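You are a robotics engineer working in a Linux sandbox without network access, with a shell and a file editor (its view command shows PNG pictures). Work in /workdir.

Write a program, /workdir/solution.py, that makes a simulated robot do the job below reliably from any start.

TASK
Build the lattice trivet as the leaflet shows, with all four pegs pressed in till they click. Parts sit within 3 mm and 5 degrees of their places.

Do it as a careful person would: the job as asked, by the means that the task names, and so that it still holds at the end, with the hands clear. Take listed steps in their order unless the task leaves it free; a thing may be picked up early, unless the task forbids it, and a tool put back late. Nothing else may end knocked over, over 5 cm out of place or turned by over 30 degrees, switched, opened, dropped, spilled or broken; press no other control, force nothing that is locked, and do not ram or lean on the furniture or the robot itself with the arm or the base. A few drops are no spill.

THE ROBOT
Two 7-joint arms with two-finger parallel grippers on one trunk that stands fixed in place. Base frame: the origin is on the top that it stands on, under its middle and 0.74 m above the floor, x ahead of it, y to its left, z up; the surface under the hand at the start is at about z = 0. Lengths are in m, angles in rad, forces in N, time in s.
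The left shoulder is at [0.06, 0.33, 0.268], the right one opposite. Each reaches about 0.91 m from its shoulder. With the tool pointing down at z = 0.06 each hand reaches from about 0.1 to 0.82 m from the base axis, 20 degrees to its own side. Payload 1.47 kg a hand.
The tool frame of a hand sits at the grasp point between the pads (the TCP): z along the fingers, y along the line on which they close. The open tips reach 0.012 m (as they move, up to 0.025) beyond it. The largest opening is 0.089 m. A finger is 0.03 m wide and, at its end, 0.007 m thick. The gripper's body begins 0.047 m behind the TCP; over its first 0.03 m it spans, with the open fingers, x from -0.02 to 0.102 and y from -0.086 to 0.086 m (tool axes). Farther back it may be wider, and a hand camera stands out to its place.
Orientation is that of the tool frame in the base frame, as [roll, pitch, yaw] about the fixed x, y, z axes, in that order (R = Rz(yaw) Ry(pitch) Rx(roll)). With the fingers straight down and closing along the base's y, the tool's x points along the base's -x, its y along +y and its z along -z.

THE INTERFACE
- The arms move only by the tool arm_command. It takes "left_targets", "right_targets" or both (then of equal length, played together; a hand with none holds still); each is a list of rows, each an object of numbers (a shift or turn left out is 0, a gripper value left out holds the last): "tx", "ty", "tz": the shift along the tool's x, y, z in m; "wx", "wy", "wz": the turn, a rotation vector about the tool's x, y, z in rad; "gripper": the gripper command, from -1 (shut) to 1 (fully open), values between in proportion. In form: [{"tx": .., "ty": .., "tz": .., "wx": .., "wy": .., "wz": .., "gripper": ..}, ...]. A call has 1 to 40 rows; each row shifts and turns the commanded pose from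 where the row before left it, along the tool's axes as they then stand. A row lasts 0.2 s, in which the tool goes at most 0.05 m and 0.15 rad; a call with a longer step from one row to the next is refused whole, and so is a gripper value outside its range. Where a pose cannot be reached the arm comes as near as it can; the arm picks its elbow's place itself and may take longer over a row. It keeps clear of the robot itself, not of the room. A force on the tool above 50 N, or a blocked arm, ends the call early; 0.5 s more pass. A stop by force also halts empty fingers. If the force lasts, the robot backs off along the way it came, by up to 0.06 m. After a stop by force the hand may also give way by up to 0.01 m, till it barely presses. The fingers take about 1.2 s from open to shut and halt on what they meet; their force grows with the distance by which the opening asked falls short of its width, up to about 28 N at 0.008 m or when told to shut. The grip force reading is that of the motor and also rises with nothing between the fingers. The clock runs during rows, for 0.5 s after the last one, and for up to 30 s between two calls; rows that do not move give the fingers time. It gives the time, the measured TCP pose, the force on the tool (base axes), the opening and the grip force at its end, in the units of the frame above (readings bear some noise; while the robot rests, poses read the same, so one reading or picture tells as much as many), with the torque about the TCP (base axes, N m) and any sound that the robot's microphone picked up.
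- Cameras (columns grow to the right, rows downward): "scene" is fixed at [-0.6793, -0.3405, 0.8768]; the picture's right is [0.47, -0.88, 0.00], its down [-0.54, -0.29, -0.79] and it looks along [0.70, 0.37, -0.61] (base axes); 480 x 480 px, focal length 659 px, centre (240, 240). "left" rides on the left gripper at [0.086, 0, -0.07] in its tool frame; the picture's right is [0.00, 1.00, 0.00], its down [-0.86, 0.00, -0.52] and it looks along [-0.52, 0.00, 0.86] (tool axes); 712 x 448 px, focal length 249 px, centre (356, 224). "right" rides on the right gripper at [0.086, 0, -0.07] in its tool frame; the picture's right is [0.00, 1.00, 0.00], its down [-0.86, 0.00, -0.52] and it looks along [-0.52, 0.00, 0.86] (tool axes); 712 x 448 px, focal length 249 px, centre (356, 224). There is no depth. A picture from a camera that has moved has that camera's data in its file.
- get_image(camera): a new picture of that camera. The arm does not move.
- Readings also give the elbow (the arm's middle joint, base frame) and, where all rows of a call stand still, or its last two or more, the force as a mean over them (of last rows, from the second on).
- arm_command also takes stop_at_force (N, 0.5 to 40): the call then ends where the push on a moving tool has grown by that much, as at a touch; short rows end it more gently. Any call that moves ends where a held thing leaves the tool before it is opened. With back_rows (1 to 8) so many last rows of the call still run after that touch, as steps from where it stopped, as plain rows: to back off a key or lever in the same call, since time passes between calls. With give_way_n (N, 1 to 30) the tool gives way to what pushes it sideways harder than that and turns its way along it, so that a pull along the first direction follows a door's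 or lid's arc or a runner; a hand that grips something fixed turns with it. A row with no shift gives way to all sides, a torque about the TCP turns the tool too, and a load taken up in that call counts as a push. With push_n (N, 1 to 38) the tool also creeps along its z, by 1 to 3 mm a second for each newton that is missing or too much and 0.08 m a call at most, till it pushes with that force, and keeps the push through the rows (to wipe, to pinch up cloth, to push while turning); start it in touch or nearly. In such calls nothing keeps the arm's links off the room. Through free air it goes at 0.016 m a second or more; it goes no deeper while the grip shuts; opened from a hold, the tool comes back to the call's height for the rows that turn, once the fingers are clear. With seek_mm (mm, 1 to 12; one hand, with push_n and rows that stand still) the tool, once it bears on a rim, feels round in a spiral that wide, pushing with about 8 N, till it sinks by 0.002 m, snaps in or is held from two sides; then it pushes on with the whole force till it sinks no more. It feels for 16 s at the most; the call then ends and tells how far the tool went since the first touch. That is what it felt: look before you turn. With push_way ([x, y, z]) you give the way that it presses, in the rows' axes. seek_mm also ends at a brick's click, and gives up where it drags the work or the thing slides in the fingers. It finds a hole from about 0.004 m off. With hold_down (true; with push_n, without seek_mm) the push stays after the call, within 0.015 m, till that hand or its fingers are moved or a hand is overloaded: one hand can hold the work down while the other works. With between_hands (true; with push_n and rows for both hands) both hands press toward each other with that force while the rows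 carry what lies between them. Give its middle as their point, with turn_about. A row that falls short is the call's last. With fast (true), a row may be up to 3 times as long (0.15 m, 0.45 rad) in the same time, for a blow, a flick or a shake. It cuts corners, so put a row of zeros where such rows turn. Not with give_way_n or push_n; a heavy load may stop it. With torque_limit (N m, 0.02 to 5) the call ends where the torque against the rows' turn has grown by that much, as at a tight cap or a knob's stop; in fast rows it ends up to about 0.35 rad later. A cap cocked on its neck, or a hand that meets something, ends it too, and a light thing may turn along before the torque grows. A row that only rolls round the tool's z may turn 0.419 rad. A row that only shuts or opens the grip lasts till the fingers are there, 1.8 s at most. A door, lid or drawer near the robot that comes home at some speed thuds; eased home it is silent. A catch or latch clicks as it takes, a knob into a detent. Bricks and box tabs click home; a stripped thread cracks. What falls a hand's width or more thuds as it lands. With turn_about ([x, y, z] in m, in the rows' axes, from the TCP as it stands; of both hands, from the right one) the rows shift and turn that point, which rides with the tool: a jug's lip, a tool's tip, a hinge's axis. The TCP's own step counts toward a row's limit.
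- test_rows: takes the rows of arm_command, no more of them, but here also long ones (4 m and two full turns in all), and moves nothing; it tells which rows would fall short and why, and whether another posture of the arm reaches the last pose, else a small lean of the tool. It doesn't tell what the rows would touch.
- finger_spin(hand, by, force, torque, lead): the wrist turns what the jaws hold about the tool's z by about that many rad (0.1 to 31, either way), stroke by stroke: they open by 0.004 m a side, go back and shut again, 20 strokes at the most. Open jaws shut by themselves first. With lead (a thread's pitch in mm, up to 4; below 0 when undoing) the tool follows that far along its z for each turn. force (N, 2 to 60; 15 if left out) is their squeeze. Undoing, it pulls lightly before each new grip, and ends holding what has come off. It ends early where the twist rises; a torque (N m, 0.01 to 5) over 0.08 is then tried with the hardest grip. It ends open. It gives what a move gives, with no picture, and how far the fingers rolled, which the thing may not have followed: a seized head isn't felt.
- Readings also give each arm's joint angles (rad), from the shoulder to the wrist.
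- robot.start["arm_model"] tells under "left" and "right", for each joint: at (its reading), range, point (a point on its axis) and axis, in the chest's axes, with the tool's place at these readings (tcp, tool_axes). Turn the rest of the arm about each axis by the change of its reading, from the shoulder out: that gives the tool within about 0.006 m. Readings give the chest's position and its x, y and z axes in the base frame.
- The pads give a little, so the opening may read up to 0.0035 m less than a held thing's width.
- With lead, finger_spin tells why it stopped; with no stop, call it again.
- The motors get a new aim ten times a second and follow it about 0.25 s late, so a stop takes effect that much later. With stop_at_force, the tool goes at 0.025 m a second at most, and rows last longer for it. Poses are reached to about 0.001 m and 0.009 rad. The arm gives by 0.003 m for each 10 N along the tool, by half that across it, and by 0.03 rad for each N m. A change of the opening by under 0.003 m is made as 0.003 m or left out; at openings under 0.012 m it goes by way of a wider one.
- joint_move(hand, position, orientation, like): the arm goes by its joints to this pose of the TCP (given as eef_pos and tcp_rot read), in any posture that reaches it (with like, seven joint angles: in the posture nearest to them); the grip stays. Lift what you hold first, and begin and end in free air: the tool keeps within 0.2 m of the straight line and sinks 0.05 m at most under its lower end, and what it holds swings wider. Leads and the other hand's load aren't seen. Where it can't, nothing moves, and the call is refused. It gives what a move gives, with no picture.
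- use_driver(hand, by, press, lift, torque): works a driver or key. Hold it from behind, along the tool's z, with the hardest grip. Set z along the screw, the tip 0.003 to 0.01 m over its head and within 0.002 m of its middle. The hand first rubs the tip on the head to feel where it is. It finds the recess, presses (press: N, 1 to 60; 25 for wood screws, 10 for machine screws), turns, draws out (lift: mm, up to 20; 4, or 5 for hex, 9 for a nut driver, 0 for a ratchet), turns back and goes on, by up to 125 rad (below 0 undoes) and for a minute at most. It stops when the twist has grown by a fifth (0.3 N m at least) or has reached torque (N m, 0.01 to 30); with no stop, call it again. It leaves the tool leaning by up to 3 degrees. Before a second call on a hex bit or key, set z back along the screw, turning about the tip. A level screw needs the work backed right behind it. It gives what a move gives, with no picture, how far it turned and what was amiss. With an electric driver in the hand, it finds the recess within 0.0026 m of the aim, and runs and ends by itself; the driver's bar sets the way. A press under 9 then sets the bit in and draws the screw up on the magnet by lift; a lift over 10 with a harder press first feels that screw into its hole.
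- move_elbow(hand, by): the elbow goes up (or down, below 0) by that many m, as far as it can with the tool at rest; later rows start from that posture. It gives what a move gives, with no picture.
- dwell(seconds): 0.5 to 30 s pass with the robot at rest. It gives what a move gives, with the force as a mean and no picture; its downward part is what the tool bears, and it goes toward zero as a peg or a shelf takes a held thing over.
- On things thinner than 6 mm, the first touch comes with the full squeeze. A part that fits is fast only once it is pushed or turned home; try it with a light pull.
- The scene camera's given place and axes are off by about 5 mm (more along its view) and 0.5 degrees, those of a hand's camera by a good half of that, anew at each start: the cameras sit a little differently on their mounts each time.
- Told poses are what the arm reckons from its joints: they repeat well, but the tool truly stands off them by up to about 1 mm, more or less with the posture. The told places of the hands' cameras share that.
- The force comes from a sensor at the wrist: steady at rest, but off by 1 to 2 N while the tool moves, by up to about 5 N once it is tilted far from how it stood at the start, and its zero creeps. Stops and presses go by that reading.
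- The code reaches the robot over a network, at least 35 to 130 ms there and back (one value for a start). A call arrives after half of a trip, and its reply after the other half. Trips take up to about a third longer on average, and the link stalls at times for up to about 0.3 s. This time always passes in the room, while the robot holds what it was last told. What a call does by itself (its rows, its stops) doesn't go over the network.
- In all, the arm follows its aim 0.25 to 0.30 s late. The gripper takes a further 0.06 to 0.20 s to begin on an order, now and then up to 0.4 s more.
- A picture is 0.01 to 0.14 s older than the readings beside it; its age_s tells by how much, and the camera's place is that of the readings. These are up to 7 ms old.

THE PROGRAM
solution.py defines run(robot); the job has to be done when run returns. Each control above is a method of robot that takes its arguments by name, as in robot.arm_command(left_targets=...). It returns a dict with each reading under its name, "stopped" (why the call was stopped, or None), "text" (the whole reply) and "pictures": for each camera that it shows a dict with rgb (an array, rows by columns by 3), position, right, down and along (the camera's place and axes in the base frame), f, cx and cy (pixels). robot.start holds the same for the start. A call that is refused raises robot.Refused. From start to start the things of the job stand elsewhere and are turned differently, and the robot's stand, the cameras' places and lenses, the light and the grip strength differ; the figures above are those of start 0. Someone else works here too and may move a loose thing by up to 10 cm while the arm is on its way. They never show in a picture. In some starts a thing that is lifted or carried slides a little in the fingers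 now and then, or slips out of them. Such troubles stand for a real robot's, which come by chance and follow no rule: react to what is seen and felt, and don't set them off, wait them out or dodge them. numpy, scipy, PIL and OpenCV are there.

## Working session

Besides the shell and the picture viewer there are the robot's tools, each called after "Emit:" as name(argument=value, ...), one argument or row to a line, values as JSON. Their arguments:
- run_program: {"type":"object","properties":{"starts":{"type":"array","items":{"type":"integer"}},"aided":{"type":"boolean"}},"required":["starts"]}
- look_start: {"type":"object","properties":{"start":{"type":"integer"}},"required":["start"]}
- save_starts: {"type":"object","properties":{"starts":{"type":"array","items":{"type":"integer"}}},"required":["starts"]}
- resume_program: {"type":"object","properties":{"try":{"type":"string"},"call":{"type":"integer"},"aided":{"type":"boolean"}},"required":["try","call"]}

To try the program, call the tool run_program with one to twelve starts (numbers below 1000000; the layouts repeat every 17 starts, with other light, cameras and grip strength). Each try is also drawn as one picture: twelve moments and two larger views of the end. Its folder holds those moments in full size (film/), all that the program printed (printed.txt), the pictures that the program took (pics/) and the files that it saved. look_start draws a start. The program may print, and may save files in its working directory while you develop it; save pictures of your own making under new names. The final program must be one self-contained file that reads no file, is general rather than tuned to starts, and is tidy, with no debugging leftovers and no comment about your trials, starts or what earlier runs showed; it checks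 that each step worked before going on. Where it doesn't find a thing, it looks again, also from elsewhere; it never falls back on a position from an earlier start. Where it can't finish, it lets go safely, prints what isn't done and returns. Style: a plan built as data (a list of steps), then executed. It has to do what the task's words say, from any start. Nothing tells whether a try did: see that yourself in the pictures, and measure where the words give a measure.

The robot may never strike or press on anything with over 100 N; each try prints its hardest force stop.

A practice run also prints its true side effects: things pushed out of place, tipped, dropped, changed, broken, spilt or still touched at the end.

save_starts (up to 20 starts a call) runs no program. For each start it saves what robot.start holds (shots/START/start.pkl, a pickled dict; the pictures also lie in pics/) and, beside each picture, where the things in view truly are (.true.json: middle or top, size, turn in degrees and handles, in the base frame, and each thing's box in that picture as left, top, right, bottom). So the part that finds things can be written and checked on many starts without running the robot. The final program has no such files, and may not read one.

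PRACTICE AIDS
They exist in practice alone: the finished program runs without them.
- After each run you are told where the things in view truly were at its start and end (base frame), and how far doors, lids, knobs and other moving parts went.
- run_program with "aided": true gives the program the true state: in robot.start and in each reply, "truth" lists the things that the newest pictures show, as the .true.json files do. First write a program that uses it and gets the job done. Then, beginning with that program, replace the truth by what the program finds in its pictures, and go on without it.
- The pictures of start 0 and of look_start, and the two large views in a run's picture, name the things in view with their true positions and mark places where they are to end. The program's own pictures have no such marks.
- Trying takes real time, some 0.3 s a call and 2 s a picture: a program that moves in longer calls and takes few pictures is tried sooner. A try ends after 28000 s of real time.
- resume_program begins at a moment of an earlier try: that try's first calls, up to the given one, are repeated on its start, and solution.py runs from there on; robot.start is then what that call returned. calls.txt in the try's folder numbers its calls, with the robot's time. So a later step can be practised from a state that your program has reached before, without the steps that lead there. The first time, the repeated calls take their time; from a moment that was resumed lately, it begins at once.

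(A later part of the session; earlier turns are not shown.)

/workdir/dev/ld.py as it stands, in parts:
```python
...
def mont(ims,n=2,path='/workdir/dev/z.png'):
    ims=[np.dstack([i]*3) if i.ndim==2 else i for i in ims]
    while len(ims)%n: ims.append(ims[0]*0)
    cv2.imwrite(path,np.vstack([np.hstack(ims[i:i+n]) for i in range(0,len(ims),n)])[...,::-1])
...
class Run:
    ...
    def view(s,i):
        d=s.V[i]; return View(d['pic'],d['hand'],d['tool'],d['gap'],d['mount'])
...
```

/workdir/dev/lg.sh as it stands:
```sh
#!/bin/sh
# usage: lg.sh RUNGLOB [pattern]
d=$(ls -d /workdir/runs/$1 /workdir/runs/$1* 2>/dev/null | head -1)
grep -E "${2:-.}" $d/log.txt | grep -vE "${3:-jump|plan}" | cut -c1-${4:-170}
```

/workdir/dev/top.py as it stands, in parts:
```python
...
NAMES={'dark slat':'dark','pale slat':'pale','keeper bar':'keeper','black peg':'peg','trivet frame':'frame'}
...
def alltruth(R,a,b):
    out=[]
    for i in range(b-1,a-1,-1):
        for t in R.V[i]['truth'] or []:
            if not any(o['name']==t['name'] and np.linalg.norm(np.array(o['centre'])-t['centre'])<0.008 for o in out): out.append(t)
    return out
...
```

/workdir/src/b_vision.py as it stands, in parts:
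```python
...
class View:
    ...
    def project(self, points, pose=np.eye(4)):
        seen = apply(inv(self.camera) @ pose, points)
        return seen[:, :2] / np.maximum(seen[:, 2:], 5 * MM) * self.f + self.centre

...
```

```bash
cd /workdir && sh dev/lg.sh 029_start12 '.' 'frame|borne|in place|press|entered' 190 | sed -n '/lay dark slat 3/,$p' | cut -c1-170 | head -60
```

```text
[32|219] STEP lay dark slat 3
[32|219] plan dark [(8.9, 'l', -62, True), (9.4, 'l', 62, True), (9.5, 'l', -62, True), (9.9, 'l', 62, True)]
[32|221] jump left [0.15 0.12 0.14] [ 1.06 -0.8   0.11  2.95  0.1   0.99 -0.49] 0.01026
[32|222] jump left [0.33 0.35 0.14] [ 0.51 -0.69 -0.62  2.82 -0.47  0.97  0.23] 0.03599
[32|223] jump left [0.26 0.42 0.08] [ 0.2  -0.84 -0.84  3.04 -0.78  0.91  0.04] 0.03407
[33|227] see dark 0.9111 [ 0.68 -1.36 -0.51 -0.14 -0.84 -2.71] -0.6396
[33|231] grip 8.7 [-0.48 -0.2   0.42 -1.59  0.   -3.07]
[34|234] held (0.76, 134) [ 0.68 -0.07 -0.28 -0.19 -0.02  5.9 ] 8.7 T[-2. -1.  1.] tilt 0
[34|236] jump left [0.33 0.35 0.14] [ 0.46 -0.67 -0.57  2.83 -0.43  0.95  0.19] 0.02199
[34|237] jump left [ 0.22 -0.08  0.14] [ 1.16  0.03  0.04  2.28  0.    0.83 -0.38] 0.02277
[34|238] jump left [ 0.32 -0.08  0.08] [ 0.99  0.28  0.02  2.16 -0.    0.7  -0.56] 0.02412
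[35|241] held (0.8, 134) [ 0.35  0.09 -0.33 -0.09 -0.98  1.34] 8.7 T[-2.  0.  1.] tilt 0
[35|246] plan dark [(4.1, 'r', 0, False), (4.2, 'r', 0, False), (5.1, 'r', -32, False), (5.2, 'r', -32, False)]
[35|247] jump left [ 0.25 -0.01  0.13] [ 0.97 -0.13  0.09  2.47  0.02  0.8  -0.53] 0.03722
[35|248] jump left [0.41 0.26 0.25] [ 0.13 -0.4   0.06  2.37  0.01  1.17 -0.75] 0.003371
[35|249] jump left [0.28 0.51 0.35] [-0.71 -0.67  0.02  2.28  0.    1.53 -0.98] 0.03753
[35|250] jump left [0.06 0.5  0.42] [-1.55 -0.94 -0.01  2.18 -0.01  1.9  -1.2 ] 0.08268
[35|251] jump left [0.06 0.6  0.36] [-1.54 -0.7  -0.02  2.26 -0.01  1.58 -1.2 ] 0.06784
[35|254] jump right [ 0.32 -0.02  0.13] [ 1.15 -0.07 -0.28  2.43 -0.03  0.78 -0.68] 0.06225
[35|255] jump right [ 0.32 -0.02  0.08] [ 1.14  0.05 -0.27  2.47  0.02  0.62 -0.72] 0.06483
[36|259] see dark 0.911 [ 2.3   0.16 -0.61 -1.32 -2.91 -5.32] -0.6098
[36|263] grip 9.1 [-0.49  0.44  0.35  1.59  2.    3.48]
[37|266] held (0.94, 125) [-0.13 -0.33  0.23  0.05 -0.77 -6.95] 8.7 T[-0.  0.  0.] tilt 0
[37|268] jump right [0.23 0.14 0.09] [ 1.24  0.3  -0.03  2.09  0.02  0.74 -0.38] 0.01439
[37|269] jump right [0.19 0.19 0.08] [ 1.32  0.4   0.    1.98  0.01  0.76 -0.26] 0.019
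[38|272] held (0.87, 125) [-0.22  0.05  0.31  0.22 -0.73  1.19] 8.7 T[-0.  0.  0.] tilt 0
[39|275] held (0.84, 125) [-0.05  0.02  0.08  0.2   0.89  0.7 ] 8.7 T[ 0.  1. -0.] tilt 0
[39|282] TROUBLE the right arm fell short
[39|282] STEP recover0
[41|286] refind 0.7463 [-0.15 -0.18 -0.15  0.05 -0.39  0.07]
[41|288] refused it found no way there; nothing moved
[41|290] refused it found no way there; nothing moved
[41|292] jump right [0.32 0.05 0.14] [ 1.32  0.09 -0.36  2.22  0.05  0.83 -0.64] 0.05625
[41|293] jump right [ 0.32 -0.05  0.08] [ 1.13 -0.02 -0.32  2.56 -0.    0.59 -0.75] 0.03357
[42|296] held (0.94, 125) [ 0.27 -0.05 -0.25  0.1  -0.94 -0.92] 8.7 T[-1.  0.  0.] tilt 0
[42|304] jump right [0.25 0.02 0.14] [ 1.2  -0.11 -0.13  2.45 -0.01  0.8  -0.49] 0.04863
[42|305] jump right [ 0.33 -0.13  0.36] [ 0.61 -0.65  0.1   2.3  -0.11  1.29  0.72] 0.02741
[43|308] jump right [ 0.33 -0.02  0.36] [ 0.83 -0.36  0.12  2.07 -0.18  1.27  0.98] 0.0112
[44|311] jump right [ 0.21 -0.04  0.36] [ 1.07 -0.51  0.02  2.14  0.01  1.51  0.04] 0.01001
[45|314] jump right [ 0.32 -0.26  0.36] [ 0.29 -0.7  -0.02  2.26 -0.01  1.58 -1.2 ] 0.009249
[45|314] no way left 8.869 [0.4  0.42 0.36]
[45|315] jump left [0.24 0.55 0.46] [-0.7  -0.67 -0.1   1.97 -0.05  1.68 -0.62] 0.02968
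[45|316] jump left [0.33 0.38 0.56] [ 0.07 -0.65 -0.13  1.69 -0.07  1.78 -0.08] 0.005129
[45|317] jump left [0.4  0.31 0.36] [ 0.07 -0.73  0.    2.38 -0.02  1.18  0.08] 0.01017
[46|320] jump left [0.32 0.12 0.36] [ 0.68 -0.75  0.02  2.39 -0.04  1.19  0.19] 0.006728
[47|322] refind 0.8136 [ 0.71 -0.64 -1.02  1.27  1.83  0.27]
[47|323] jump left [0.25 0.15 0.18] [ 0.77 -0.72 -0.    2.79 -0.    1.07 -1.39] 0.005359
[48|326] jump left [0.25 0.15 0.18] [ 0.77 -0.72  0.    2.79 -0.    1.07 -0.  ] 0.01441
[49|329] jump left [0.25 0.15 0.18] [ 0.76 -0.72  0.    2.79  0.    1.07  1.39] 0.002542
[50|331] refind 0.8053 [-1.01  1.18  1.    2.9   1.1   3.97]
[50|331] found True {}
[50|331] STEP make room for the slats
[50|331] room [0.18] []
[50|331] STEP lay dark slat 3
[50|331] plan dark [(4.5, 'r', 0, False), (4.6, 'r', 0, False), (5.5, 'r', -32, False), (5.6, 'r', -32, False)]
[50|332] jump left [0.29 0.43 0.28] [-0.39 -0.81 -0.    2.56 -0.    1.39  0.09] 0.009448
[50|333] jump left [0.06 0.54 0.37] [-1.54 -0.89 -0.01  2.32 -0.01  1.71 -1.2 ] 0.0709
[50|334] jump left [0.06 0.6  0.36] [-1.54 -0.7  -0.02  2.26 -0.01  1.58 -1.2 ] 0.06984
[50|337] jump right [ 0.32 -0.05  0.13] [ 1.1  -0.14 -0.28  2.51 -0.05  0.77 -0.72] 0.03481
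[50|338] jump right [ 0.32 -0.05  0.08] [ 1.09 -0.01 -0.27  2.55 -0.01  0.6  -0.75] 0.03197
```

```bash
cd /workdir && ls runs/029_start12 | head; sed -n '276,283p' runs/029_start12/calls.txt | cut -c1-260; echo; sh dev/lg.sh 029_start12 '.' 'frame|borne|in place|press|entered|jump|held|refind' 190 | sed -n '/lay dark slat 3/,$p' | cut -c1-220 | sed -n '17,50p'; grep -h "entered" runs/02[789]*/log.txt | grep -E "entered (True|False)" | awk '$4>5 || $3=="True"{print $3, int($4*2)/2}' | sort | uniq -c
```

```text
calls.txt
film
film.png
log.txt
pics
printed.txt
solution.py
states.pkl
views.pkl
276 363.4 s arm_command
277 364.5 s dwell
278 365.3 s arm_command
279 366.4 s dwell
280 366.4 s get_image
281 367.9 s arm_command
282 369.0 s dwell
283 369.1 s get_image

[50|331] plan dark [(4.5, 'r', 0, False), (4.6, 'r', 0, False), (5.5, 'r', -32, False), (5.6, 'r', -32, False)]
[51|342] see dark 0.8773 [-0.49 -1.21  0.58  1.03  0.72 -4.22] 0.02482
[51|346] grip 8.7 [-0.19 -0.2  -0.11 -0.6  -2.   -3.53]
[52|352] refused it found no way there; nothing moved
[52|354] refused it found no way there; nothing moved
[53|364] plan dark [(3.6, 'r', 0, False), (3.7, 'r', 0, False), (4.6, 'r', -32, False), (5.2, 'r', 32, False)]
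[54|371] see dark 0.9043 [ 0.11  0.11 -0.43 -0.4   0.81  1.29] -0.4297
[54|375] grip 8.7 [ 0.61 -0.21  0.43  0.59 -2.   -1.91]
[55|381] refused it found no way there; nothing moved
[55|383] refused it found no way there; nothing moved
[56|393] plan dark [(4.6, 'r', -32, False), (5.1, 'r', 0, False), (5.2, 'r', 0, False), (5.2, 'r', 32, False)]
[56|394]    test  the other arm; short by 0.013 m and 0.0 rad; no clear posture reaches the last pose from here; it does with the tool turned by [0.0, 0.262, 0.0] rad about the base axes)
[57|401] see dark 0.8986 [ 0.32 -0.28 -0.58 -1.63 -2.35  2.41] -0.5751
[57|405] grip 8.7 [ 0.22 -0.05  0.29  1.59 -2.   -0.8 ]
[58|409]    test  the other arm; short by 0.012 m and 0.0 rad; no clear posture reaches the last pose from here; it does with the tool turned by [0.0, 0.262, 0.0] rad about the base axes)
[60|438] TROUBLE the right arm fell short
[60|438] STEP recover1
[64|452] no way left 8.869 [0.4  0.42 0.36]
[69|469] found True {}
[69|469] STEP make room for the slats
[69|469] room [0.17] []
[69|469] STEP lay dark slat 3
[69|475] refused it found no way there; nothing moved
[69|477] refused it found no way there; nothing moved
[70|493] STEP lay dark slat 4
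[70|493] plan dark [(9.6, 'l', -62, True), (10.2, 'l', 62, True), (10.7, 'l', -32, True), (11.2, 'l', 32, True)]
[71|502] see dark 0.9329 [-1.1   1.81  0.22 -0.   -2.14 -0.8 ] -0.709
[71|506] grip 8.7 [ 0.34 -0.28  0.55  1.59 -3.    0.58]
[73|521] plan dark [(4.2, 'r', 0, False), (4.3, 'r', 0, False), (5.2, 'r', -32, False), (5.3, 'r', -32, False)]
[73|527]    test the other arm; short by 0.025 m and 0.14 rad; no clear posture reaches the last pose from here; it does with the tool turned by [0.0, 0.262, 0.0] rad about the base axes)
[73|528]    test  the other arm; short by 0.028 m and 0.0 rad; no clear posture reaches the last pose from here; it does with the tool turned by [0.0, 0.262, 0.0] rad about the base axes)
[73|528] cannot right
[73|529]    test the other arm; short by 0.025 m and 0.14 rad; no clear posture reaches the last pose from here; it does with the tool turned by [0.0, 0.262, 0.0] rad about the base axes)
[73|530]    test  the other arm; short by 0.028 m and 0.0 rad; no clear posture reaches the last pose from here; it does with the tool turned by [0.0, 0.262, 0.0] rad about the base axes)
      1 False 17
      1 False 5
      9 False 5.5
     22 False 6
     27 False 6.5
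     14 False 7
      3 False 7.5
      2 False 8
      1 True 6
      4 True 7
      2 True 8.5
      3 True 9
      5 True 9.5
```

```bash
cd /workdir && sh dev/lg.sh 029_start8 '.' 'frame' 190 | sed -n '/lay keeper 2/,$p' | sed -n '15,28p'; sed -n '466,476p' runs/029_start8/calls.txt | cut -c1-260; cat dev/top.py | head -40
```

```text
[59|465] jump left [0.35 0.04 0.13] [ 0.53 -0.08  0.25  2.43  0.02  0.78 -1.36] 0.008022
[59|466] jump left [0.29 0.46 0.36] [-0.49 -0.7  -0.02  2.26 -0.01  1.58 -1.2 ] 0.005647
[59|469] jump right [ 0.33 -0.27  0.37] [ 0.12 -0.67  0.06  2.21  0.04  1.6  -1.05] 0.02075
[59|470] jump right [ 0.5  -0.24  0.43] [ 0.22 -0.6   0.19  2.39 -0.94  0.78 -0.21] 0.01084
[59|471] jump right [ 0.38 -0.01  0.31] [ 0.32 -0.54  0.31  2.56 -1.91 -0.04  0.63] 0.02483
[59|472] jump right [ 0.14 -0.19  0.13] [ 0.42 -0.47  0.43  2.74 -2.89 -0.85  1.47] 0.05437
[59|473] refused it found no way there; nothing moved
[59|473] cannot right
[59|475] refused it found no way there; nothing moved
[59|475] cannot right
[59|475] TROUBLE no hand can carry the part
[59|475] STEP recover0
[60|479] jump right [0.3  0.04 0.28] [ 0.45 -0.54  0.35  2.6  -1.94 -0.14  1.19] 0.056
[60|480] jump right [ 0.43 -0.06  0.42] [ 0.53 -0.6   0.22  2.45 -1.03  0.58  0.95] 0.01128
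466 519.9 s test_rows
467 519.9 s test_rows
468 521.1 s joint_move
469 523.0 s joint_move
470 525.0 s joint_move
471 526.9 s joint_move
472 527.0 s test_rows
473 528.1 s dwell
474 528.2 s get_image
475 529.0 s arm_command
476 530.9 s joint_move
from ld import *
VERB[0]=False
NAMES={'dark slat':'dark','pale slat':'pale','keeper bar':'keeper','black peg':'peg','trivet frame':'frame'}
def plan_pic(truth,found=(),k=1100,x0=-0.15,y0=-0.25,w=.7,h=.85):
    im=np.full((int(w*k),int(h*k),3),235,np.uint8)
    P=lambda p:np.c_[(y0+h-p[:,1])*k,(x0+w-p[:,0])*k].astype(np.int32)
    for b in FIXED[[0,1,-1,-2]]: cv2.fillConvexPoly(im,cv2.convexHull(P(corners(b))),(120,120,120))
    for t in truth:
        kind=NAMES.get(t['name'],'block' if 'block' in t['name'] else None)
        if not kind: continue
        pose=flat(*t['centre'][:2],0,t['yaw']*DEG)
        col=dict(dark=(110,60,40),pale=(230,200,120),keeper=(200,140,60),peg=(0,0,0),frame=(210,170,130),block=(170,170,110))[kind]
        b=SHAPES[kind].bounds
        if kind=='frame': cv2.polylines(im,[cv2.convexHull(P(apply(pose,corners(b))))],True,col,6)
        else: cv2.fillConvexPoly(im,cv2.convexHull(P(apply(pose,corners(b)))),col)
    for t in found: cv2.polylines(im,[cv2.convexHull(P(apply(t.pose,corners(t.shape.bounds))))],True,(0,0,255),1)
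    return im
def alltruth(R,a,b):
    out=[]
    for i in range(b-1,a-1,-1):
        for t in R.V[i]['truth'] or []:
            if not any(o['name']==t['name'] and np.linalg.norm(np.array(o['centre'])-t['centre'])<0.008 for o in out): out.append(t)
    return out
if __name__=='__main__':
    ims=[]
    for arg in sys.argv[1:]:
        run,step,a,b=arg.split(':'); R=Run(run); S=pickle.load(open(f'/workdir/runs/{run}/states.pkl','rb'))[step]
        ims.append(cv2.resize(plan_pic(alltruth(R,int(a),int(b)),[Thing(*t) for t in S['loose']+[S['frame']]]),None,fx=.5,fy=.5,interpolation=cv2.INTER_AREA))
    mont(ims,min(3,len(ims)))
```

```bash
cd /workdir/dev && cat > x3.py <<'E'
from top import *
out=[]
for run in ('028_start3','028_start5'):
    R=Run(run); ids=(101,102,103)
    t=[t for t in alltruth(R,101,104) if NAMES.get(t['name'])=='peg' and (t.get('tilt') or 0)>50][0]; print(t)
    for i in ids:
        v=R.view(i); c=v.project(np.array([t['centre']]))[0]; x,y=int(c[0]),int(c[1])
        im=np.pad(np.clip(v.rgb*1.5,0,255).astype(np.uint8),((60,60),(60,60),(0,0)))[y+30:y+90,x+30:x+90]
        print(c, np.linalg.norm(v.camera[:3,3]-t['centre']))
        out.append(cv2.resize(im,None,fx=4,fy=4,interpolation=cv2.INTER_CUBIC))
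mont(out,3)
E
python x3.py; grep -h "room" ../runs/02[89]*/log.txt | grep -v STEP | cut -c1-100 | awk '{print $3,$4,$5,$6}' | paste - - | head -24
```

```text
{'name': 'black peg', 'centre': [0.352, 0.222, 0.008], 'size': [0.016, 0.016, 0.03], 'yaw': 68.0, 'tilt': 90, 'foot_top_z': [-0.003, 0.019]}
[360.95 282.52] 0.3410047995930478
[221.76 200.97] 0.3064741154103049
[284.34  -8.43] 0.25483456470290095
{'name': 'black peg', 'centre': [0.223, 0.292, 0.006], 'size': [0.016, 0.016, 0.03], 'yaw': -147.0, 'tilt': 76, 'foot_top_z': [-0.006, 0.019]}
[465.87 237.55] 0.325255785954011
[313.07 276.73] 0.33962290195379397
[199.47 141.62] 0.2909515572062442
[0.] []  	[0.] []  
[0.18] []  	[0.18] []  
[0.18] []  	[0.18] []  
[0.18] []  	[0.] []  
[0.] []  	[0.01] []  
[0.01] []  	[0.01] []  
[0.01] []  	[0.01] []  
[0.01] []  	[0.01] []  
[0.01] []  	[0.02] []  
[0.02] []  	[0.01] []  
[0.] []  	[0.01] []  
[0.01] []  	[0.01] []  
[0.01] []  	[0.18] []  
[0.18] []  	[0.17] []  
[0.16] []  	[0.16] []  
[0.16] []  	[0.16] []  
[0.06] [ 2.72 -22.19	[0.02] []  
[0.03] [ 1.22 22.33	[0.] []  
[0.01] []  	[0.01] []  
[0.01] []  	[0.01] []  
[0.01] []  	[0.01] []  
[0.02] []  	[0.02] []  
[0.02] []  	[0.02] []  
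[0.02] []  	[0.] []  
```

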